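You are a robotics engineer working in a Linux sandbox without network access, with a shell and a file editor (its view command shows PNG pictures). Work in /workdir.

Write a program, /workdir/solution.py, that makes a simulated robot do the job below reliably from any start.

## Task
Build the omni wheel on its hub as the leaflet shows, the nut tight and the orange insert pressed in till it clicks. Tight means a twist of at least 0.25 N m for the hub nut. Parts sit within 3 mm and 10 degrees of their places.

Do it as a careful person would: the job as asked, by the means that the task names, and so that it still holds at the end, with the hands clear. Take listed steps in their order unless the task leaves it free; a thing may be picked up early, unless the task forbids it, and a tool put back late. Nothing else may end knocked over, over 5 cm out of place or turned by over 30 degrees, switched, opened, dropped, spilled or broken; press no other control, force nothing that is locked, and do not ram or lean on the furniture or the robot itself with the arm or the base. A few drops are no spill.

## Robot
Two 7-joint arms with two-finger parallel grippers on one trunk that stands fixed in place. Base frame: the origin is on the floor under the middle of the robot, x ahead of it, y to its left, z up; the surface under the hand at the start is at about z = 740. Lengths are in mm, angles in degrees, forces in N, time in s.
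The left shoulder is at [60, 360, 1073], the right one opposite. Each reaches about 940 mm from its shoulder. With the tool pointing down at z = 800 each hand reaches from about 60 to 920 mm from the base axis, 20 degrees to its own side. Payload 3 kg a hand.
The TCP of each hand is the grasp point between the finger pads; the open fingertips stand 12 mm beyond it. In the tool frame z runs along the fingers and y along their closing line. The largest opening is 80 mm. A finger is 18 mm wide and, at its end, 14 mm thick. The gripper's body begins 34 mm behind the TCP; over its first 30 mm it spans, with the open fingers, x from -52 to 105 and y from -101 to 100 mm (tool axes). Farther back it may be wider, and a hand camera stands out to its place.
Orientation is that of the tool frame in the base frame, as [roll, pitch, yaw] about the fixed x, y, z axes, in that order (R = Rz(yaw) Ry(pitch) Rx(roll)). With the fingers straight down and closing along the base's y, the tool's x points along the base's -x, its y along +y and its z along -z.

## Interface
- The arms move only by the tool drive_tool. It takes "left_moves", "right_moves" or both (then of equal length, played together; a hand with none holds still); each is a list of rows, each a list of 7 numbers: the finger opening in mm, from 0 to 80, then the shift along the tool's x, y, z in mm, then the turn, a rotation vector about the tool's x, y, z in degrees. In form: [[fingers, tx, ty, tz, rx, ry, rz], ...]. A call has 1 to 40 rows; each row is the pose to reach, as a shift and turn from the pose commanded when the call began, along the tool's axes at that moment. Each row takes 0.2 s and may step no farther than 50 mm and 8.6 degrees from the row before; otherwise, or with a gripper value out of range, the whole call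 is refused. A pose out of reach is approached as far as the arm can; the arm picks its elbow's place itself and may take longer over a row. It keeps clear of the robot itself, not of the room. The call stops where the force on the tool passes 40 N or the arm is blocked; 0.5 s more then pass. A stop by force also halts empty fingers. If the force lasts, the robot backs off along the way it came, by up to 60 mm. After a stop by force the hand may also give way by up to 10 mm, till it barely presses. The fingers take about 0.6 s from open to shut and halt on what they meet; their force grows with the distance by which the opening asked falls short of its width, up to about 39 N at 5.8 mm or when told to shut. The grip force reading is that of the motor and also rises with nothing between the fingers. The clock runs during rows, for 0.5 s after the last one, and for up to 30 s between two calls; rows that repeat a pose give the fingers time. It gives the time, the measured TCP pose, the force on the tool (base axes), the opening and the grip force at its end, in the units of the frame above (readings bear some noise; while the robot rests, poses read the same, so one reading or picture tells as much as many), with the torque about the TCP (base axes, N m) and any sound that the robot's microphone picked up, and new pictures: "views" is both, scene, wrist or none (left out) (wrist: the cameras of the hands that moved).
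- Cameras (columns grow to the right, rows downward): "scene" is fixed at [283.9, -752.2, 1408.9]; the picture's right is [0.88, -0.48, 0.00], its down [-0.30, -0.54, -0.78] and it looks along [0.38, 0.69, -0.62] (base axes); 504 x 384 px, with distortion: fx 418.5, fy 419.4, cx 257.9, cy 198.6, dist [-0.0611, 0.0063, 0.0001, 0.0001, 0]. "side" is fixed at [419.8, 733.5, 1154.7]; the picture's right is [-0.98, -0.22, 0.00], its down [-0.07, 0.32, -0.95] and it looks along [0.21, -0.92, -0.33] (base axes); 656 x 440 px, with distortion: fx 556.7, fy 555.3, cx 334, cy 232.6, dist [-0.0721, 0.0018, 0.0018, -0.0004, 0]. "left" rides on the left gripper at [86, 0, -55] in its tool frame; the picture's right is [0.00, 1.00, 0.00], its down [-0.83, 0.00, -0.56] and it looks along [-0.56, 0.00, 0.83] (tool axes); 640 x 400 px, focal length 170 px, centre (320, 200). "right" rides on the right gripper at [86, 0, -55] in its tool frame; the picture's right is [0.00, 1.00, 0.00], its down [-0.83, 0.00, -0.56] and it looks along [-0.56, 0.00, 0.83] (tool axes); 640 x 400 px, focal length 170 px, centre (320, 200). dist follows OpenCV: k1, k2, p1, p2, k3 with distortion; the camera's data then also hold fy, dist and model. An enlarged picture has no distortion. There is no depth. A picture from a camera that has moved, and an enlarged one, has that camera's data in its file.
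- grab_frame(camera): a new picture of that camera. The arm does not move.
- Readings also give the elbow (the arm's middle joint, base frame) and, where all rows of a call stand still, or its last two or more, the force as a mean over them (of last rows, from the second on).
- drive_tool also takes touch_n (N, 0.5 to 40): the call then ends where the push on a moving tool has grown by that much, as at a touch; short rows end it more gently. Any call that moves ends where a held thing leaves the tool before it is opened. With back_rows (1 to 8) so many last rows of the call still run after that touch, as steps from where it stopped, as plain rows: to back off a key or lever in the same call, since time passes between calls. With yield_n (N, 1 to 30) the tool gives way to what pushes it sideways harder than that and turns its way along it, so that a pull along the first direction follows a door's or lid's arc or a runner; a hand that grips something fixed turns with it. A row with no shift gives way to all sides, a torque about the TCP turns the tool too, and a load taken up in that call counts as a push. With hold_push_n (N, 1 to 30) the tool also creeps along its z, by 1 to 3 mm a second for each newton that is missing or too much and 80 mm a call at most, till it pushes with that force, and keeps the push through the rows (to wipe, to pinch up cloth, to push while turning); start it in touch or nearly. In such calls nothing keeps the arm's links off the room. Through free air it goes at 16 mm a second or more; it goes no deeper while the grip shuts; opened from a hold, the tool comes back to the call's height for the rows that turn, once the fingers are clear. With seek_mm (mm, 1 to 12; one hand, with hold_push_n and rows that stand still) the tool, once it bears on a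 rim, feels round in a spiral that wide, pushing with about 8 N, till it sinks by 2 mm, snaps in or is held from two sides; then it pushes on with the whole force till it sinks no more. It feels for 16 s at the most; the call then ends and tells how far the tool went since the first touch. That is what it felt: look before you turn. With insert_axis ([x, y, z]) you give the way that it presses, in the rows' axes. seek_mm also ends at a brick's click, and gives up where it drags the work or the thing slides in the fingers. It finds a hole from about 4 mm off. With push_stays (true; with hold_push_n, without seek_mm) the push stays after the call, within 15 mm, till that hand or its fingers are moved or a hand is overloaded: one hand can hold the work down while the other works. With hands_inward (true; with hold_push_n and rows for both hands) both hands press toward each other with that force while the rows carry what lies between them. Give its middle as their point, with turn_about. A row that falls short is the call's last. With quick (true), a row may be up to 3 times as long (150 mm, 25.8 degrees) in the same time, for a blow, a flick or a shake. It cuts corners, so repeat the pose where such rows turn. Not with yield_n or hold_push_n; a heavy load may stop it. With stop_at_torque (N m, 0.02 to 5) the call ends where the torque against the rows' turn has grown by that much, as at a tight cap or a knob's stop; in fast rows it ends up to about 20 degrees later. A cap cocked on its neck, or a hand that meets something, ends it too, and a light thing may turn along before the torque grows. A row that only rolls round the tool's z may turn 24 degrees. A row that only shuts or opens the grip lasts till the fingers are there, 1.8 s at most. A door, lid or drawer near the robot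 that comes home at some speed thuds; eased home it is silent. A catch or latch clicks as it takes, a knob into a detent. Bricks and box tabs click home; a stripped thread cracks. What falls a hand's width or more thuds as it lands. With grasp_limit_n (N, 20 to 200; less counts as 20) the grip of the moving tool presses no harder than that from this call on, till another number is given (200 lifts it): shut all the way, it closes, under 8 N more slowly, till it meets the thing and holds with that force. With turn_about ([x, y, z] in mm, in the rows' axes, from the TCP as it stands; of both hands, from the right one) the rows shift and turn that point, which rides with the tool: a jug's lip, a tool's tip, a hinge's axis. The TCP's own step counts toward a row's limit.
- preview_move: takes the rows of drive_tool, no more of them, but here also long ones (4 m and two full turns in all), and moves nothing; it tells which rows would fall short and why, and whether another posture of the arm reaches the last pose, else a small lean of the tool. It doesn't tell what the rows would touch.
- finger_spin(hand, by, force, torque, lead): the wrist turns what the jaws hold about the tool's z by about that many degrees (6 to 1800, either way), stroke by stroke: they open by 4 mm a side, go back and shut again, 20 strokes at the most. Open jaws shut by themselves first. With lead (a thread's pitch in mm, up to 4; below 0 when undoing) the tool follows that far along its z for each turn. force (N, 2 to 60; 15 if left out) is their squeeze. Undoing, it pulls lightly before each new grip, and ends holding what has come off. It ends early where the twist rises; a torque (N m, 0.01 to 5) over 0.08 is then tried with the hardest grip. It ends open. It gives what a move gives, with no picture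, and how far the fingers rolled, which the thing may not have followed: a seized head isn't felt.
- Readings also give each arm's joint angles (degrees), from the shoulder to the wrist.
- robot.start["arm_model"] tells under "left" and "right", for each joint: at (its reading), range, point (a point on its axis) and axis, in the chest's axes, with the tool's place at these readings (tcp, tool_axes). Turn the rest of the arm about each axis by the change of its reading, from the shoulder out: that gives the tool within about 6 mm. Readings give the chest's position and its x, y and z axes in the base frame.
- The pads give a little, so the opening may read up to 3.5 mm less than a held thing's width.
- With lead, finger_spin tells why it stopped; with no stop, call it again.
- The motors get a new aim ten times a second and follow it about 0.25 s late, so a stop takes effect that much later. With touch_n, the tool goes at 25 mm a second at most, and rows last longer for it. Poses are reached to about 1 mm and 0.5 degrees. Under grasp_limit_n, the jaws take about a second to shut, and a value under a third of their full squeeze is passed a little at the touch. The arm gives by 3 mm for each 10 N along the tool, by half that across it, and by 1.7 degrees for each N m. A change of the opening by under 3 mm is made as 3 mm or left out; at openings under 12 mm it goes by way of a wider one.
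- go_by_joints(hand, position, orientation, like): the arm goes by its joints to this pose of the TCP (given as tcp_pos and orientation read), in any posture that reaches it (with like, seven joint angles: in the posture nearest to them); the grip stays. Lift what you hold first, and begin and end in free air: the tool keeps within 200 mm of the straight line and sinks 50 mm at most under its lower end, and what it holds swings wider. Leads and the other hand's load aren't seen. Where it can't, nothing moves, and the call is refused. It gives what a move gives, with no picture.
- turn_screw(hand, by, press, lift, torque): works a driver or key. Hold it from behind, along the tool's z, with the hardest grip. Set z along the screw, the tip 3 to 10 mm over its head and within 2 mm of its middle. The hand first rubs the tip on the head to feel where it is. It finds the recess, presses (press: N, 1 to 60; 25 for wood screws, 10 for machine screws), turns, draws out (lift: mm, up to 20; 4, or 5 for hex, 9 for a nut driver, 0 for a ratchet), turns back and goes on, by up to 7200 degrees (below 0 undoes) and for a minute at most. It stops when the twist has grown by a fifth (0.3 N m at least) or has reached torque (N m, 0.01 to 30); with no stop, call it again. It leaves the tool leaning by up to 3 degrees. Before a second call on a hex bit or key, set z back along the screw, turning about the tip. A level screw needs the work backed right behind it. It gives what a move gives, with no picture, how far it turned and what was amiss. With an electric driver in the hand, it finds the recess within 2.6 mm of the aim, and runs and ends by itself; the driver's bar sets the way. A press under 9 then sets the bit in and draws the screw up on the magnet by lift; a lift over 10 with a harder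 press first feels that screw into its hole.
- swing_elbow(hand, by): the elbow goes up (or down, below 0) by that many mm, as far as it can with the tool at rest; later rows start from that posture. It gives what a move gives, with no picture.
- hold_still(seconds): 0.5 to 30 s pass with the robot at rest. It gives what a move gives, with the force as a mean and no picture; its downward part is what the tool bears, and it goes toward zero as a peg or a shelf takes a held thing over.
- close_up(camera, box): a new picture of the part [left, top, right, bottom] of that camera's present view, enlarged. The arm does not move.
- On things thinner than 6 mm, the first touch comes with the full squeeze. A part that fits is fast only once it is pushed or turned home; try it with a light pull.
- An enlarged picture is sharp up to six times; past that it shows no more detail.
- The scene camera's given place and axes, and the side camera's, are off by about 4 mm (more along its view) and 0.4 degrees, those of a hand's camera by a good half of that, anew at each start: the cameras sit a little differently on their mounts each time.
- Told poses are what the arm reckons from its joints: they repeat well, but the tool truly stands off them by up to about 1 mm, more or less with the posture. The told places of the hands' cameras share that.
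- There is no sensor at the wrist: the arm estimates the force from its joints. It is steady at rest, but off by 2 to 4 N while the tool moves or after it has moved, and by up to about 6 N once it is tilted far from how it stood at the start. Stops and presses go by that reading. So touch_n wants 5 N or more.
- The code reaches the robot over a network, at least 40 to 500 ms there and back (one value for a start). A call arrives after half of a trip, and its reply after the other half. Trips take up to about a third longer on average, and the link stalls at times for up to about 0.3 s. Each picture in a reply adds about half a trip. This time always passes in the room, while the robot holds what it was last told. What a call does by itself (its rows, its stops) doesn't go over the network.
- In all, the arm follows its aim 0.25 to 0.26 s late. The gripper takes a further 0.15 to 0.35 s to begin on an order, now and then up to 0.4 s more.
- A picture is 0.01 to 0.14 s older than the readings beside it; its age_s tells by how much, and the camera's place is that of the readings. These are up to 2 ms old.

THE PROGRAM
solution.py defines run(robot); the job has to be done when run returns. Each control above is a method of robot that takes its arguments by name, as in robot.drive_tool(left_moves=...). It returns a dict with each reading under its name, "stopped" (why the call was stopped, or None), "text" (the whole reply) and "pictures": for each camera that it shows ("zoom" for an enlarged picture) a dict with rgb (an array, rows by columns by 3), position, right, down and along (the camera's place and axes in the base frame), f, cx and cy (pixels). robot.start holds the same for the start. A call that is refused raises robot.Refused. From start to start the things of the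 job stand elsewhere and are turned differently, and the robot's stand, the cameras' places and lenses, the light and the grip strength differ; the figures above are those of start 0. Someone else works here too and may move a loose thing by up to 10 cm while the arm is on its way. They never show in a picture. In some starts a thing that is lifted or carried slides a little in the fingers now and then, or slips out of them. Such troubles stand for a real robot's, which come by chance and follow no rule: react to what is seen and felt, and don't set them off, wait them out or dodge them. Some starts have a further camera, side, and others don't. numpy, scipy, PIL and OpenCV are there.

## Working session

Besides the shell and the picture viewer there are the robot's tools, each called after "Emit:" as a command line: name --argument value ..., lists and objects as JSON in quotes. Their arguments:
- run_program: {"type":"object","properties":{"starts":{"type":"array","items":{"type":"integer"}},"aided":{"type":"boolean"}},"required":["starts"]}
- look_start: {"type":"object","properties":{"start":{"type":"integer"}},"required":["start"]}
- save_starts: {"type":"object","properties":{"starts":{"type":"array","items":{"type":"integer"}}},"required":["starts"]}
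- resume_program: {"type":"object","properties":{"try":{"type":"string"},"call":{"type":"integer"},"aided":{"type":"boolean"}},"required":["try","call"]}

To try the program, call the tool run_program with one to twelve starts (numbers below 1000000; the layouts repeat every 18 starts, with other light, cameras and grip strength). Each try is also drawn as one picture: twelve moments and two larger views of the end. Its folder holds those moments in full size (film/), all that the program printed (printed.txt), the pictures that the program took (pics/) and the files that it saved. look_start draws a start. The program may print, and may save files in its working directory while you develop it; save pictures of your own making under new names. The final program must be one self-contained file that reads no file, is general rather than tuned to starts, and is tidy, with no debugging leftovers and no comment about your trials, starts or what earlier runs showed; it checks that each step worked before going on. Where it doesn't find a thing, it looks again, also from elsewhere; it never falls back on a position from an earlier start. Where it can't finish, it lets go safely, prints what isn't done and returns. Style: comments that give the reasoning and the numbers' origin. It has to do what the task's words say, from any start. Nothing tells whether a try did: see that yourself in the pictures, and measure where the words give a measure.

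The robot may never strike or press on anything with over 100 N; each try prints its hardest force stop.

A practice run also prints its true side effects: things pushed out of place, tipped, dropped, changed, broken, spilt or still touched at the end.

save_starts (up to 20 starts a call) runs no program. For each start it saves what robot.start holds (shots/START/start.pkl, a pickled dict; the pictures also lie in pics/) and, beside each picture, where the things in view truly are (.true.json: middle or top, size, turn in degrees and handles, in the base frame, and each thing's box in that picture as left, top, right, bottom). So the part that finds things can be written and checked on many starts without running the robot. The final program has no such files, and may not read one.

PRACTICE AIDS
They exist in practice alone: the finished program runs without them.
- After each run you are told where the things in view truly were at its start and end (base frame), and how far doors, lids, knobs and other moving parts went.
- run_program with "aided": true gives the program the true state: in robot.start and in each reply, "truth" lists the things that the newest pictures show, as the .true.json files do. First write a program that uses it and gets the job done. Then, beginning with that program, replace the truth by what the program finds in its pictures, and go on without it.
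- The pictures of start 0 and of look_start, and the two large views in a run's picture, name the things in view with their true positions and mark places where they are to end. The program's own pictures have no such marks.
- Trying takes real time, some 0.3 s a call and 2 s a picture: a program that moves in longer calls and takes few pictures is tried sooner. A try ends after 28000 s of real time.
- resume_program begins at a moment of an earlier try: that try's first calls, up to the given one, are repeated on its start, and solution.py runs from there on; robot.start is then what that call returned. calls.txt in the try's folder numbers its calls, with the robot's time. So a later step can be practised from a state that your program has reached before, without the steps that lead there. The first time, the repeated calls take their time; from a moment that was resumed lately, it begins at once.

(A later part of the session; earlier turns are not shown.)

```bash
cd /workdir; R=runs/019_start; grep -B4 -m2 "fingers closed" ${R}5/log.txt | cut -c1-170; c=$(grep -m1 "fingers closed" ${R}5/log.txt | cut -c2-5); grep -E "^($((c-1))|$((c)) )" ${R}5/joints.txt | cut -c1-220; echo; grep -A16 "PICK nut" ${R}2/log.txt | cut -c1-190;  grep -A12 "PICK insert" ${R}2/log.txt | tail -13 | cut -c1-190; echo; grep -A22 "PICK nut" ${R}1/log.txt | tail -16 | cut -c1-190
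```

```text
[ 126  279.9]    fit roller 1.00 [645.12 -14.74 770.22] h-59.2 t0.3 d[0.24 0.02 0.26][ 0.   -0.16  0.4 ]
[ 127  279.9] PICK roller left c0.6 w30 o37.0 [490.39 -80.82 748.48] h147.0 t0.0 -> [734.67  36.52 774.05] lean [ 0. -0.] [-2.02  3.45] yaw -123 -150
[ 130  288.6]    fit roller 1.00 [490.15 -80.23 749.09] h146.3 t0.1 d[ 0.53 -0.36  0.6 ][-0.   -0.09 -0.74]
[ 132  292.4]    aligned [ 0.38 -0.19 -0.01][-0.   -0.4  -0.01]
[ 134  296.8] TROUBLE the fingers closed to 34.2 mm on the roller
--
[ 197  429.4]    fit roller 1.00 [735.4  -15.45 770.88] h61.6 t0.1 d[ 0.27 -0.37 -0.07][-0.    0.1   0.89]
[ 200  437.5] PICK roller left c0.6 w30 o37.0 [493.33 167.06 749.91] h74.6 t0.0 -> [734.53  36.76 774.05] lean [ 0. -0.] [-2.04  3.44] yaw 165 -149
[ 203  446.9]    fit roller 1.00 [492.99 166.56 749.11] h74.2 t0.2 d[-0.57  0.2  -0.79][-0.   -0.23 -0.32]
[ 206  452.0]    aligned [-0.1  -0.01  0.11][0.1  0.2  0.43]
[ 208  456.6] TROUBLE the fingers closed to 34.0 mm on the roller
133 drive_tool 294.9 ([489.7, -80.2, 763.8], [-179.9, -0.1, 56.3], [-0.2, 56.4, 48.5, 106.2, -58.8, 46.9, -43.4], 37.8, 0.1, [-0.4, 0.9, 1.5])
134 drive_tool 296.8 ([489.8, -80.2, 764.0], [180.0, -0.1, 56.3], [-0.2, 56.3, 48.5, 106.2, -58.8, 46.9, -43.4], 34.2, 26.9, [-0.1, 0.9, 1.7])

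[ 358  653.3] PICK nut right c0.1 w48 o60 [ 413.14 -150.22  739.4 ] h-0.0 t0.0 -> [690.04 -39.19 813.15] lean [ 0. -0.] [ 0. -0.] yaw 15 30
[ 360  658.4]    fit nut 0.76 [ 412.43 -151.09  740.86] h-0.0 t0.2 d[-0.71 -0.87  1.46][ 0.04 -0.2  -0.  ]
[ 362  661.6]    aligned [ 0.07 -0.51 -0.74][-0.1  0.  -0. ]
[ 364  665.6]    got w46.8 held [-0.13  0.   14.14]
[ 366  669.6]    fit nut 0.70 [690.55 -39.75 830.69] h29.8 t0.2 d[-0.5  -0.2  -1.26][ 0.14 -0.01  0.  ]
[ 366  669.6]    held [ 0.37 -0.2  15.41] [-0.04 -0.01  0.  ]
[ 369  673.2]    aligned [0.2  0.21 0.26][-0.14  0.09  0.11]
[ 369  673.2]    from [689.4 -39.8 839.2]
[ 370  675.8]    ! drive_tool stopped in row 9 (right hand): the force on the tool changed by as much as was asked; the commanded pose now lies on the row's line, as far along as the tool go
[ 370  675.8]    lowered by 11.7 f6: [689.6 -39.9 832.7]
[ 379  685.5]    aligned [-0.31 -0.35  0.69][-0.3  0.3  0. ]
[ 380  742.9]    spin 720.0 6
[ 381  785.4]    ! finger_spin the twist at the wrist rose to the torque asked for None [0.8, -1.3, 2.2] [1.4, -0.9, -1.0]
[ 381  785.4]    spin 387.0 5
[ 382  800.7]    ! finger_spin the twist at the wrist rose to the torque asked for None [1.2, -1.2, 0.3] [1.6, -0.6, -1.0]
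[ 382  800.7]    spin 18.0 2
[ 384  802.0]    fit nut 0.59 [689.16 -40.45 813.37] h30.0 t0.9 d[-0.36 -0.02  0.31][ 0.08  0.93 -0.  ]
[  66  164.6]    lowered by 19.5 f6: [527.5 203.2 757.5]
--
[ 388  806.5] PICK insert right c0.0 w25 o37 [537.04 125.23 739.85] h-0.3 t0.0 -> [690.04 -39.19 815.15] lean [ 0. -0.] [ 0. -0.] yaw 60 30
[ 390  811.5]    fit insert 0.83 [536.21 125.56 739.05] h-1.0 t0.8 d[-0.83  0.32 -0.8 ][ 0.81 -0.09 -0.74]
[ 393  815.9]    aligned [0.74 0.15 0.15][ 0.1  -0.1  -0.14]
[ 395  820.0]    got w23.8 held [-0.25  0.   23.05]
[ 397  823.6]    fit insert 0.97 [690.76 -38.89 833.06] h29.5 t0.6 d[0.25 0.04 0.31][-0.1  -0.87 -0.66]
[ 397  823.6]    held [-0.5   0.04 22.74] [ 0.3  -0.67  0.5 ]
[ 401  828.3]    aligned [ 0.03  0.09 -0.23][ 0.2  -0.07 -0.12]
[ 401  828.3]    from [689.3 -40.3 847. ]
[ 402  832.1]    ! drive_tool stopped in row 15 (right hand): the force on the tool changed by as much as was asked; the commanded pose now lies on the row's line, as far along as the tool g
[ 402  832.1]    lowered by 21.2 f22: [690.4 -39.6 836.9]
[ 405  835.8]    fit insert 0.78 [690.13 -39.66 814.82] h26.9 t0.7 d[ 0.77  0.13 -0.2 ][ 0.14 -0.7   0.3 ]

[ 434  803.2]    fit nut 0.55 [688.28   9.09 831.16] h29.8 t0.3 d[-2.97 -0.79 -0.84][ -0.95 -11.99   0.1 ]
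[ 434  803.2]    fit nut 0.55 [688.62   9.21 830.88] h29.8 t0.1 d[-7.78 -0.79  6.35][-0.64 11.8   0.04]
[ 434  803.2]    fit nut 0.55 [688.54   9.18 830.94] h29.7 t0.1 d[-5.91 -0.8   4.94][-0.66 -0.16 -0.01]
[ 434  803.2]    fit nut 0.55 [688.5    9.16 830.99] h29.6 t0.1 d[-3.76 -0.8   3.93][ -0.74 -12.11  -0.08]
[ 434  803.2]    fit nut 0.56 [688.46   9.14 831.01] h29.7 t0.1 d[-4.06 -0.82  0.58][-0.68 11.88  0.03]
[ 434  803.2]    fit nut 0.56 [688.42   9.12 831.05] h29.7 t0.1 d[-1.03 -0.82  0.05][-0.7  -0.09  0.01]
[ 434  803.2]    fit nut 0.55 [688.36   9.11 831.1 ] h29.8 t0.3 d[ 2.01 -0.81  0.17][ -0.89 -12.03   0.06]
[ 434  803.2]    fit nut 0.55 [688.7    9.24 830.82] h29.7 t0.1 d[-2.82 -0.82  5.24][-0.65 11.78 -0.06]
[ 434  803.2]    fit nut 0.55 [688.58   9.19 830.91] h29.7 t0.1 d[-0.87 -0.81  4.92][-0.66 -0.17 -0.  ]
[ 434  803.2]    fit nut 0.40 [686.45   9.94 829.1 ] h29.5 t10.7 d[0.17 0.87 2.82][ 5.32 -3.21 -0.03]
[ 434  803.2]    fit nut 0.56 [688.43   9.12 831.04] h29.7 t0.1 d[ 0.8  -0.84 -0.41][-0.66 11.89 -0.01]
[ 434  803.2]    fit nut 0.56 [688.42   9.12 831.05] h29.7 t0.1 d[ 3.97 -0.83  0.06][-0.71 -0.09 -0.  ]
[ 434  803.2]    fit nut 0.56 [688.43   9.12 831.04] h29.6 t0.1 d[ 6.98 -0.84  1.17][ -0.7  -12.09  -0.07]
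[ 434  803.2]    fit nut 0.26 [685.02   6.74 830.63] h29.6 t17.0 d[-2.3  -1.18  4.94][-0.17 -5.06  0.01]
[ 434  803.2]    fit nut 0.21 [678.91   6.41 830.15] h29.5 t8.5 d[-5.64  1.55  4.12][ 7.25 -3.44  0.07]
[ 434  803.2]    fit nut 0.43 [686.9   10.01 828.64] h29.6 t10.3 d[5.57 0.7  3.51][ 4.45 -3.09 -0.01]
```

```bash
cd /workdir; wc -l src/*.py; cat build.sh; cat src/a_head.py src/b_shapes.py
```

```text
  125 src/a_head.py
  170 src/b_shapes.py
  273 src/c_vision.py
  152 src/d_arm.py
  229 src/e_plan.py
  577 src/f_job.py
 1526 total
#!/bin/bash
# build.sh [dev] [extra file]
cd /workdir; cat src/*.py > solution.py
[ "$1" = dev ] && cat w/z_dev.py >> solution.py
[ -n "$2" ] && cat "$2" >> solution.py
python -c "import ast;ast.parse(open('/workdir/solution.py').read())"; wc -l solution.py
"""Build the omni wheel on its hub, in the leaflet's order.

Six rollers go into the blue bottom plate, then the white middle plate, six
more rollers, the blue top plate, the nut (tightened) and the orange insert
(pressed in till it clicks).

The hand cameras find the parts by fitting their known outlines to the edges in
the pictures.  Every grip is planned against a height map of the table and a
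model of the hand.  Before a part goes in, it and its place are measured in the
same pictures, so that errors of the camera's mount and of the arm cancel.

Lengths are in mm, angles in degrees, forces in N.  A pose is a 4 x 4 matrix.
"""
import dataclasses
import functools
import itertools
import math

import cv2
import numpy as np
from scipy.ndimage import gaussian_filter1d, map_coordinates
from scipy.spatial.transform import Rotation

X, Y, Z = np.eye(3)


class Trouble(Exception):
    """A step did not work out; the message tells what was seen or felt."""


# ------------------------------------------------------------------ geometry

def turn(vector):
    """The rotation matrix of a rotation vector in degrees."""
    return cv2.Rodrigues(np.radians(np.asarray(vector, float)))[0]


def turn_vector(rotation):
    return Rotation.from_matrix(rotation).as_rotvec(degrees=True)


def pose(position=(0, 0, 0), rotation=np.eye(3)):
    matrix = np.eye(4)
    matrix[:3, :3], matrix[:3, 3] = rotation, position
    return matrix


def upright(position, yaw=0.0):
    return pose(position, turn(Z * yaw))


def shifted(frame, shift):
    """The same frame, moved along the base's axes."""
    return pose(frame[:3, 3] + shift, frame[:3, :3])


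def turned_about(frame, point, vector):
    return pose(point, turn(vector)) @ shifted(frame, -point)


def inverse(frame):
    return pose(-frame[:3, :3].T @ frame[:3, 3], frame[:3, :3].T)


def place(frame, points):
    return points @ frame[:3, :3].T + frame[:3, 3]


def unit(vectors):
    return vectors / np.sqrt(dot(vectors, vectors) + 1e-18)


def dot(a, b):
    return (a * b).sum(-1, keepdims=True)


def heading(vector):
    return math.degrees(math.atan2(vector[1], vector[0]))


def wrap(angle, period=360.0):
    return (angle + period / 2) % period - period / 2


def apart(a, b):
    """The level distance between two poses."""
    return float(np.linalg.norm(a[:2, 3] - b[:2, 3]))


def angle_between(a, b):
    cosine = (np.sum(a[:3, :3] * b[:3, :3]) - 1) / 2
    return math.degrees(math.acos(min(1.0, max(-1.0, cosine))))


def straight(start, goal, step=30.0):
    """Poses on the straight way to a goal that is turned by less than a quarter turn."""
    shift, rotation = goal[:3, 3] - start[:3, 3], turn_vector(goal[:3, :3] @ start[:3, :3].T)
    steps = math.ceil(max(np.linalg.norm(shift) / step, np.linalg.norm(rotation) / 6, 1))
    return [pose(start[:3, 3] + shift * k, turn(rotation * k) @ start[:3, :3])
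            for k in np.arange(1, steps + 1) / steps]


def tilt_of(frame):
    return math.degrees(math.acos(min(1.0, frame[2, 2])))


def around(degrees):
    """Level unit vectors with these headings."""
    angles = np.radians(degrees)
    return np.stack([np.cos(angles), np.sin(angles), np.zeros_like(angles)], -1)


DOWN = np.diag([-1.0, 1.0, -1.0])   # fingers down, camera on the robot's side


def pointing_down(position, yaw=0.0, lean=(0, 0, 0)):
    """A tool pose: fingers down, turned by yaw, then leaned by a level rotation vector."""
    return pose(position, turn(lean) @ turn(Z * yaw) @ DOWN)


def yaw_and_lean(tool):
    """The inverse of pointing_down."""
    axis = np.cross(-Z, tool[:3, 2])
    lean = unit(axis) * math.degrees(math.atan2(np.linalg.norm(axis), -tool[2, 2]))
    return heading(-turn(-lean) @ tool[:3, 0]), lean


# -------------------------------------------------------------------- shapes
# The parts' sizes were measured in enlarged pictures, to about 0.1 mm.

SIXTHS = np.arange(6) * 60.0
STAR_RADIUS = 60.35
SEAT_RADIUS = 51.7      # of the notches that take a roller's pins
SEAT_DEPTH = 2.8        # a seated roller's axis under its plate's top
HUB_HEIGHT = 33.3       # the bottom plate's top over the table
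HEX_TOP, THREAD_TOP = 39.6, 49.0    # over the bottom plate's top


def circle(radius):
    return radius * around(np.arange(0, 360, 7.5))[:, :2]


def hexagon(across_flats):
    """With a flat that faces along x."""
    return across_flats / math.sqrt(3) * around(SIXTHS + 30)[:, :2]


def star(gap_heading):
    """A plate's outline: six gaps, 31.3 mm wide where a roller lies, narrower inside."""
    half = [(math.sqrt(STAR_RADIUS ** 2 - 15.67 ** 2), 15.67), (41.0, 15.67), (27.0, 8.46)]
    gap = [(x, -y) for x, y in half] + half[::-1]
    sector = np.vstack([gap, STAR_RADIUS * around(np.linspace(21, 39, 4))[:, :2]])
    return np.vstack([sector @ turn(Z * (gap_heading + a))[:2, :2].T for a in SIXTHS])


def along_outline(polygon, spacing):
    """Evenly spaced points on a closed polygon, and its directions there."""
    sides = np.roll(polygon, -1, 0) - polygon
    lengths = np.linalg.norm(sides, axis=1)
    ends = np.cumsum(lengths)
    at = np.arange(spacing / 2, ends[-1], spacing)
    side = np.searchsorted(ends, at)
    directions = sides[side] / lengths[side, None]
    return polygon[side] + directions * (at - ends[side] + lengths[side])[:, None], directions


def at_height(points, z):
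    return np.column_stack([points, np.broadcast_to(z, len(points))])


def fill(image, polygon, value):
    """Fill a polygon given as (row, column), to a sixteenth of a cell."""
    cv2.fillPoly(image, [np.round(polygon[:, ::-1] * 16).astype(np.int32)], float(value), shift=4)


class Prisms:
    """A part made of upright prisms (outline, bottom, top), listed upward, and a hole.

    tint: the weights of red, green and blue that set it off from its surroundings.
    rims: outlines whose top edge is followed all round.  Of the others only the
    silhouette is used, where the tint tells inside from outside.
    """
    CELL, HALF = 0.5, 64.0

    def __init__(self, name, colour, tint, prisms, hole, period, rims=(), spacing=2.0):
        self.name, self.colour, self.tint, self.period = name, colour, np.array(tint, float), period
        self.bottom, self.top = prisms[0][1], prisms[-1][2]
        self.radius = max(np.linalg.norm(outline, axis=1).max() for outline, _, _ in prisms)
        self.low, self.high = np.full((2, 257, 257), np.nan, np.float32)
        for (outline, _, top), (upper, bottom, _) in zip(prisms, prisms[::-1]):
            fill(self.high, (outline + self.HALF) / self.CELL, top)
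            fill(self.low, (upper + self.HALF) / self.CELL, bottom)
        fill(self.high, (hole + self.HALF) / self.CELL, np.nan)
        walls = list(prisms) + [(hole[::-1], self.bottom, self.top)]
        rings = []
        for index, (outline, bottom, top) in enumerate(walls):
            points, directions = along_outline(outline, spacing)
            rings.append(np.column_stack([points, directions,
                                          np.tile([bottom, top, index in rims], (len(points), 1))]))
        self.rings = np.vstack(rings)
        self.rims_only = colour == "white"
        solid = ~np.isnan(self.high)
        xy = np.argwhere(solid) * self.CELL - self.HALF
        self.cloud = np.vstack([at_height(xy, self.high[solid]), at_height(xy, self.low[solid])]
                               + [at_height(along_outline(outline, 0.7)[0], z)
                                  for outline, bottom, top in prisms for z in np.arange(bottom, top, 1.0)])

    def blocks(self, points, eye, behind):
        """Whether the sight lines to these points meet the part (also behind them, if asked)."""
        first = np.full(len(points), self.bottom) if behind else points[:, 2] + 0.5
        z = first[:, None] + (self.top - first[:, None]) * np.linspace(0.02, 0.98, 20)
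        rays = (eye - points)[:, :2] / np.maximum(eye[2] - points[:, 2:], 1.0)
        xy = points[:, None, :2] + (z - points[:, 2:])[..., None] * rays[:, None]
        i, j = np.clip(np.round((xy + self.HALF) / self.CELL).astype(int), 0, 256).transpose(2, 0, 1)
        return ((z > self.low[i, j]) & (z < self.high[i, j])).any(1)

    def edges(self, eye):
        """Edge points seen from the eye, their tangents and their outward normals."""
        xy, (bottom, top, rim) = self.rings[:, :2], self.rings[:, 4:].T
        tangents = at_height(self.rings[:, 2:4], 0.0)
        normals = np.cross(tangents, Z)
        rim = rim > 0
        facing = ((eye[:2] - xy) * normals[:, :2]).sum(1) > 0
        points = at_height(xy, np.where(facing & ~rim, bottom, top))
        seen = rim & ~self.blocks(points + Z * 0.2, eye, False)
        if not self.rims_only:
            seen |= ~rim & ~self.blocks(points + normals, eye, True)
        return points[seen], tangents[seen], normals[seen]


class Barrel:
    """A roller along x: a parabolic barrel with a pin at each end."""
    name, colour, tint, period = "roller", "red", np.array([1.0, -1.0, 0.0]), 180
    HALF_LENGTH, MIDDLE, END, PIN_TIP, PIN = 15.0, 10.0, 8.15, 20.0, 1.6
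    bottom, top, radius, rims_only = -MIDDLE, MIDDLE, PIN_TIP, False

    def __init__(self):
        x, angle = (grid.ravel() for grid in np.meshgrid(np.linspace(-20, 20, 81), np.arange(0, 360, 3.0)))
        radius = np.where(abs(x) > self.HALF_LENGTH, self.PIN, self.girth(x))
        self.cloud = np.column_stack([x, radius[:, None] * around(angle)[:, :2]])

    def girth(self, x):
        return self.MIDDLE - (self.MIDDLE - self.END) * (x / self.HALF_LENGTH) ** 2

    def edges(self, eye):
        """The silhouette: where sight lines graze the barrel, and parts of the two end circles."""
        bend = 2 * (self.MIDDLE - self.END) / self.HALF_LENGTH ** 2
        x = np.linspace(-0.92, 0.92, 19) * self.HALF_LENGTH
        cosine = (self.girth(x) - bend * x * (eye[0] - x)) / math.hypot(eye[1], eye[2])
        x, spread = x[abs(cosine) < 1], np.degrees(np.arccos(cosine[abs(cosine) < 1]))
        x = np.tile(x, 2)
        radial = around(heading(eye[1:]) + np.concatenate([spread, -spread]))[:, :2]
        points = [np.column_stack([x, self.girth(x)[:, None] * radial])]
        normals = [np.column_stack([bend * x, radial])]
        tangents = [np.cross(normals[0], points[0] - eye)]
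        ring = np.roll(around(np.arange(0, 360, 10.0)), 1, 1)
        for end in (-1, 1):
            rim = self.END * ring + X * end * self.HALF_LENGTH
            side = ring + X * end * bend * self.HALF_LENGTH
            seen = (((eye - rim) * side).sum(1) > 0) != (end * eye[0] > self.HALF_LENGTH)
            points.append(rim[seen])
            normals.append(side[seen] + X * end)
            tangents.append(np.cross(X, ring[seen]))
        return np.vstack(points), unit(np.vstack(tangents)), unit(np.vstack(normals))


# All frames have x through a flat of the hub's hexagon when the part is in its place.
# The bottom plate's frame, the wheel's frame, lies in its top; the others' in their undersides.
BLUE, ORANGE, GREY = (-1, 0, 1), (1, 0, -1), np.full(3, 1 / 3)
BOTTOM_PLATE = Prisms("bottom plate", "blue", BLUE, [(star(0), -13, 0)], circle(0.1), 60)
WHITE_PLATE = Prisms("white plate", "white", GREY, [(star(0), 0, 9), (star(30), 9, 22), (circle(21), 22, 31)],
                     hexagon(28.8), 60, rims=(1, 2, 3))
TOP_PLATE = Prisms("top plate", "blue", BLUE, [(star(30), 0, 9), (circle(26), 9, 18)], hexagon(28.8), 60)
NUT = Prisms("nut", "dark", -GREY, [(circle(23.7), 0, 11)], circle(13.3), None)
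INSERT = Prisms("insert", "orange", ORANGE, [(circle(9), 0, 7), (circle(12.4), 7, 19)], hexagon(13), 60,
                rims=(2,), spacing=1.2)
HUB = Prisms("hub", "white", GREY, [(hexagon(28), 0, HEX_TOP), (circle(12), HEX_TOP, THREAD_TOP)], circle(9.1),
             None, rims=(1, 2), spacing=1.0)
ROLLER = Barrel()
# How high each part's frame stands over the wheel's frame when it is in its place.
LEVEL = {WHITE_PLATE: 0.0, TOP_PLATE: 22.0, NUT: 40.0, INSERT: THREAD_TOP - 7}


def finger_boxes(narrow, wide):
    """The room that the fingers take between two openings, as boxes (low corner, high
    corner) in the tool frame.  Behind the pads they flare outward by 12 mm."""
    steps = [(9, 14, -6.5, 12), (10, 19, -13, -6.5), (10, 23, -19, -13), (10, 27, -34, -19)]
    finger = np.array([[(-x, narrow / 2, back), (x, wide / 2 + y, front)] for x, y, back, front in steps])
    return np.vstack([finger, np.sort(finger * [1, -1, 1], 1)])


# The palm, its wider back, the plug's housing, the camera, its rod, and the wrist.
BODY_BOXES = np.array([[(-22, -101, -64), (22, 101, -34)], [(-32, -103, -105), (32, 103, -64)],
                       [(-52, -17, -100), (-18, 17, -40)], [(70, -18, -80), (108, 18, -40)],
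                       [(20, -8, -95), (70, 8, -58)], [(-48, -48, -160), (48, 48, -100)]], float)
```

```bash
cd /workdir; cat src/d_arm.py; cat w/z_dev.py
```

```text
# ---------------------------------------------------------------------- arms

# The hand camera in the tool frame, as the robot's description gives it.
CAMERA = pose([86, 0, -55], np.array([[0, 1, 0], [-0.826, 0, -0.564], [-0.564, 0, 0.826]]).T)
FOCAL, PICTURE = 170.0, np.array([640.0, 400.0])
# From the arm model: shoulder to elbow, elbow to wrist, the forearm's axis off
# that line, and the wrist's offsets beside and behind the TCP.
UPPER_ARM, FOREARM, FOREARM_SKEW, WRIST_BESIDE, WRIST_BEHIND = 326.6, 392.8, 12.1, 88.0, 207.0


class Arm:
    def __init__(self, robot, side):
        self.robot, self.side = robot, side
        self.sign = 1 if side == "left" else -1
        model = robot.start["arm_model"][side]
        self.shoulder = np.add(robot.start["chest position"], model["point"][0])
        self.roll_range = model["range"][6]
        self.mount = np.eye(4)      # where the camera truly sits, in its told frame
        self.white = np.ones(3)     # the gains that make the table neutral in its pictures
        self.load = self.grip = None
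        self.heard = None           # the last sound during a move
        self.read(robot.start)
        self.opening = min(self.width, 80.0)    # the opening last asked for

    def read(self, reply):
        angles = reply[self.side + "_orientation"]
        self.pose = pose(reply[self.side + "_tcp_pos"],
                         Rotation.from_euler("xyz", angles, degrees=True).as_matrix())
        self.width = reply[self.side + "_gripper_width"]
        self.squeeze = reply[self.side + "_grip_force"]
        self.roll = reply[self.side + "_joint angles"][6]
        self.heard = reply.get("heard") or self.heard
        return reply

    def posture(self, tool):
        """Estimate, for an elbow that points up: the reach to spare, the last joint's angle, and
        how far the wrist is swung out of the arm's plane.  It takes a stack of poses, too."""
        x, y, along, position = np.moveaxis(tool[..., :3, :], -1, 0)
        flange = position - WRIST_BEHIND * along - self.shoulder
        outward = unit(flange * [1, 1, 0])
        beside = unit(outward - along * dot(outward, along))
        for _ in range(3):
            wrist = flange - WRIST_BESIDE * beside
            span = np.sqrt(dot(wrist, wrist))
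            ahead = wrist / span
            cosine = (FOREARM ** 2 + span ** 2 - UPPER_ARM ** 2) / (2 * FOREARM * span)
            dip = np.arccos(np.minimum(1.0, cosine)) + math.radians(FOREARM_SKEW)
            forearm = ahead * np.cos(dip) - unit(Z - ahead * ahead[..., 2:]) * np.sin(dip)
            beside = unit(forearm - along * dot(forearm, along))
            beside *= np.sign(dot(beside, outward))
        roll = self.sign * np.degrees(np.arctan2(-dot(beside, y), -dot(beside, x)))
        middle = sum(self.roll_range) / 2
        swing = np.degrees(np.arccos(np.minimum(dot(unit(beside * [1, 1, 0]), outward), 1)))
        return UPPER_ARM + FOREARM - span[..., 0], middle + wrap(roll[..., 0] - middle), swing[..., 0]

    def strain(self, tool):
        """A cost that grows as the pose nears the arm's limits; infinite past them.  The estimate
        is good to about 1 mm for the reach, and to about 10 degrees for the last joint."""
        spare, roll, swing = self.posture(tool)
        free = np.minimum(roll - self.roll_range[0], self.roll_range[1] - roll)
        excess = np.maximum([(35 - spare) / 16, (10 - spare) / 2, (30 - free) / 8, (swing - 35) / 12], 0)
        return np.where((spare < 3) | (free < 10), np.inf, excess.sum(0))

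    def sweep(self, start, goal, roll=None):
        """Poses from start to goal, turning the way that keeps the last joint (at roll, or
        as it now is) within its range.  Steps stay well under a row's 50 mm and 8.6 degrees."""
        roll = self.roll if roll is None else roll
        (yaw, lean), (goal_yaw, goal_lean) = yaw_and_lean(start), yaw_and_lean(goal)
        swing = wrap(heading(goal[:3, 3] - self.shoulder) - heading(start[:3, 3] - self.shoulder))
        expected = swing + self.sign * (self.posture(goal)[1] - roll)
        by = expected + wrap(goal_yaw - yaw - expected)
        shift, tip = goal[:3, 3] - start[:3, 3], goal_lean - lean
        steps = math.ceil(max(np.linalg.norm(shift) / 35, math.hypot(by, np.linalg.norm(tip)) / 7, 1))
        return [pointing_down(start[:3, 3] + shift * k, yaw + by * k, lean + tip * k)
                for k in np.arange(1, steps + 1) / steps]

    def rows(self, poses):
        """Rows count from the measured pose, so what one call falls short is made up by the next."""
        rows, rotation = [], np.zeros(3)
        for tool in poses:
            local = inverse(self.pose) @ tool
            short = turn_vector(local[:3, :3])      # past half a turn, go on the long way round
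            rotation = min(short, short - 360 * unit(short), key=lambda way: np.linalg.norm(way - rotation))
            rows.append([float(v) for v in (self.opening, *local[:3, 3], *rotation)])
        return rows

    def drive(self, poses, **options):
        """Play the poses; tell why that stopped, if it did.  24 rows turn under half a turn."""
        stopped = None
        while poses and not stopped:
            if self.off(poses[0]) > 42 or angle_between(self.pose, poses[0]) > 8:      # it fell short
                poses = straight(self.pose, poses[0]) + poses[1:]
            moves, poses = {self.side + "_moves": self.rows(poses[:24])}, poses[24:]
            stopped = self.read(self.robot.drive_tool(**moves, **options))["stopped"]
            if self.load and self.width < self.grip.width / 2:
                name, self.load = self.load.shape.name, None
                raise Trouble(f"the {name} slipped from the fingers")
        return stopped

    def line(self, goal, step=30.0, **options):
        return self.drive(straight(self.pose, goal, step), **options)

    def off(self, goal):
        return float(np.linalg.norm(self.pose[:3, 3] - goal[:3, 3]))

    def align(self, goal, within, **options):
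        """A move ends some 0.3 mm and 0.3 degrees off, by chance: repeat it till it is near enough."""
        for tries in range(8):
            stopped = self.line(goal, **options)
            slack = 1 + tries / 8
            if stopped or apart(self.pose, goal) < within * slack and angle_between(self.pose, goal) < 0.5 * slack:
                return stopped
        if self.off(goal) > 2:
            raise Trouble(f"the {self.side} hand fell short")
        return None

    def lower(self, by, force):
        """Straight down till it meets that force.  At 7 mm a second the stop, which comes
        0.25 s late, adds about 5 N."""
        self.heard = None
        return self.line(shifted(self.pose, -Z * by), step=1.4, touch_n=force)

    def set_opening(self, opening):
        """The gripper may begin late, so wait till it is there, or till it stands still and squeezes."""
        self.opening = float(opening)
        for _ in range(4):
            before = self.width
            self.drive([self.pose] * 3)
            if abs(self.width - opening) < 1.5 or opening < self.width and (
                    self.squeeze > 25 or self.squeeze > 8 and abs(self.width - before) < 0.3):
                return

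    def reaches(self, poses):
        """Ask the robot itself, which also knows its body and the other arm."""
        every = math.ceil(len(poses) / 39)
        moves = {self.side + "_moves": self.rows(poses[every - 1:-1:every] + poses[-1:])}
        return "every row is in reach" in self.robot.preview_move(**moves)["text"]

    def picture(self, box):
        reply = self.robot.close_up(camera=self.side, box=[float(v) for v in box])
        return View(reply["pictures"]["zoom"], self)

    def look(self, point, radius):
        """An enlarged picture of what lies within radius of a point."""
        x, y, depth = place(inverse(self.pose @ CAMERA), np.asarray(point, float))
        centre = PICTURE / 2 + FOCAL * np.array([x, y]) / depth
        zoom = np.clip(200 * depth / (FOCAL * radius), 1.05, 6)
        half = PICTURE / 2 / zoom
        centre = np.clip(centre, half, PICTURE - half)
        return self.picture([*(centre - half), *(centre + half)])


# ======== DEV LOGGING ========
np.set_printoptions(precision=2, suppress=True, linewidth=170)
_LOG = open("log.txt", "w")
_T = [0.0, 0]
_JL = open("joints.txt", "w")
TROUBLES = 5
def log(*a):
    print(f"[{_T[1]:4d} {_T[0]:6.1f}]", *a, file=_LOG, flush=True)
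def P(f):
    return f"{f[:3,3]} h{heading(f[:3,0]):.1f} t{tilt_of(f):.1f}"
def D(a, b):
    d = inverse(b) @ a
    return f"{d[:3,3]}{turn_vector(d[:3,:3])}"
class _Spy:
    def __init__(s, r): s._r = r
    def __getattr__(s, n):
        f = getattr(s._r, n)
        if n in ("start", "Refused"): return f
        def g(**k):
            _T[1] += 1
            r = f(**k)
            _T[0] = r.get("time", _T[0])
            if r.get("stopped") or r.get("heard"): log("   !", n, r.get("stopped"), r.get("heard"), r.get("left_ft_force"), r.get("right_ft_force"))
            if n == "preview_move" and "every row is in reach" not in r["text"]: log("   preview:", r["text"][:160])
            if "time" in r: print(_T[1], n, r["time"], *[(r[a + "_tcp_pos"], r[a + "_orientation"], r[a + "_joint angles"], r[a + "_gripper_width"], r[a + "_grip_force"], r[a + "_ft_force"]) for a in ("left", "right") if a + "_moves" in k or k.get("hand") == a], file=_JL, flush=True)
            if n == "finger_spin": log("   spin", r.get("fingers rolled"), r.get("strokes"))
            return r
        return g
def _wrap(cls, name, after=None, before=None):
    f = getattr(cls, name)
    def g(s, *a, **k):
        if before: before(s, *a, **k)
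        r = f(s, *a, **k)
        if after: after(s, r, *a, **k)
        return r
    setattr(cls, name, g)
_refine = refine
_QUIET = [False]
def refine(views, shape, frame, leeway, reach=6.0):
    r = _refine(views, shape, frame, leeway, reach)
    if not _QUIET[0]: _keep(views, shape, frame, leeway, reach, r)
    if not _QUIET[0]: log(f"   fit {shape.name} {r[1]:.2f} {P(r[0])} d{D(r[0], frame)}")
    return r
_find = find
def find(*a):
    _QUIET[0] = True
    r = _find(*a)
    _QUIET[0] = False
    log("   find", a[1].name, [(f[:3, 3].round().astype(int).tolist(), round(float(s), 2)) for f, s in r])
    return r
_wrap(Handler, "pick", before=lambda s, p: log(f"PICK {p.part.shape.name} {p.arm.side} c{p.cost:.1f} w{p.grip.width} o{p.grip.opening} {P(p.part.frame)} -> {p.goal[:3,3]} lean {yaw_and_lean(p.pick)[1][:2]} {yaw_and_lean(p.put)[1][:2]} yaw {yaw_and_lean(p.pick)[0]:.0f} {yaw_and_lean(p.put)[0]:.0f}"),
      after=lambda s, r, p: log(f"   got w{p.arm.width} held {p.arm.grip.held[:3,3]}"))
_wrap(Handler, "measure_held", after=lambda s, r, arm: log(f"   held {arm.grip.held[:3,3]} {turn_vector(arm.grip.held[:3,:3] @ DOWN)}"))
_wrap(Arm, "lower", after=lambda s, r, by, force: log(f"   lowered by {by:.1f} f{force}: {s.pose[:3,3]}"), before=lambda s, by, force: log(f"   from {s.pose[:3,3]}"))
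_wrap(Arm, "align", after=lambda s, r, goal, within, **k: log(f"   aligned {D(s.pose, goal)}"))
_wrap(Bench, "calibrate", after=lambda s, r, v: log("wheel", P(s.wheel), [D(a.mount, np.eye(4)) for a in s.arms]))
_wrap(Bench, "survey", after=lambda s, r: log("survey", len(s.loose), "leaflet", s.leaflet_foot))
_wrap(Handler, "set_down", after=lambda s, r, arm: log("set down", P(s.loose[-1].frame)))
_Trouble_init = Trouble.__init__
def _ti(s, *a):
    log("TROUBLE", *a)
    _Trouble_init(s, *a)
Trouble.__init__ = _ti
_run = run
def run(robot):
    try:
        _run(_Spy(robot))
    finally:
        print("calls", _T[1], "time", _T[0])
import pickle as _pickle
_KEPT = open("fits.pkl", "wb")
_seen_views = {}
def _keep(views, shape, frame, leeway, reach, r):
    vs = []
    for v in views:
        key = id(v)
        new = key not in _seen_views or _seen_views[key] is not v
        _seen_views.clear() if len(_seen_views) > 8 else None
        _seen_views[key] = v
        vs.append(dict(key=key, jpg=cv2.imencode(".png", v.rgb)[1] if new else None, focal=v.focal, centre=v.centre, told=v.told, tool=v.tool, width=v.width, hub=v.hub, mount=v.arm.mount, white=v.arm.white, side=v.arm.side))
    _pickle.dump(dict(call=_T[1], shape=shape.name, guess=frame, leeway=leeway, reach=reach, result=r, views=vs), _KEPT); _KEPT.flush()
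```

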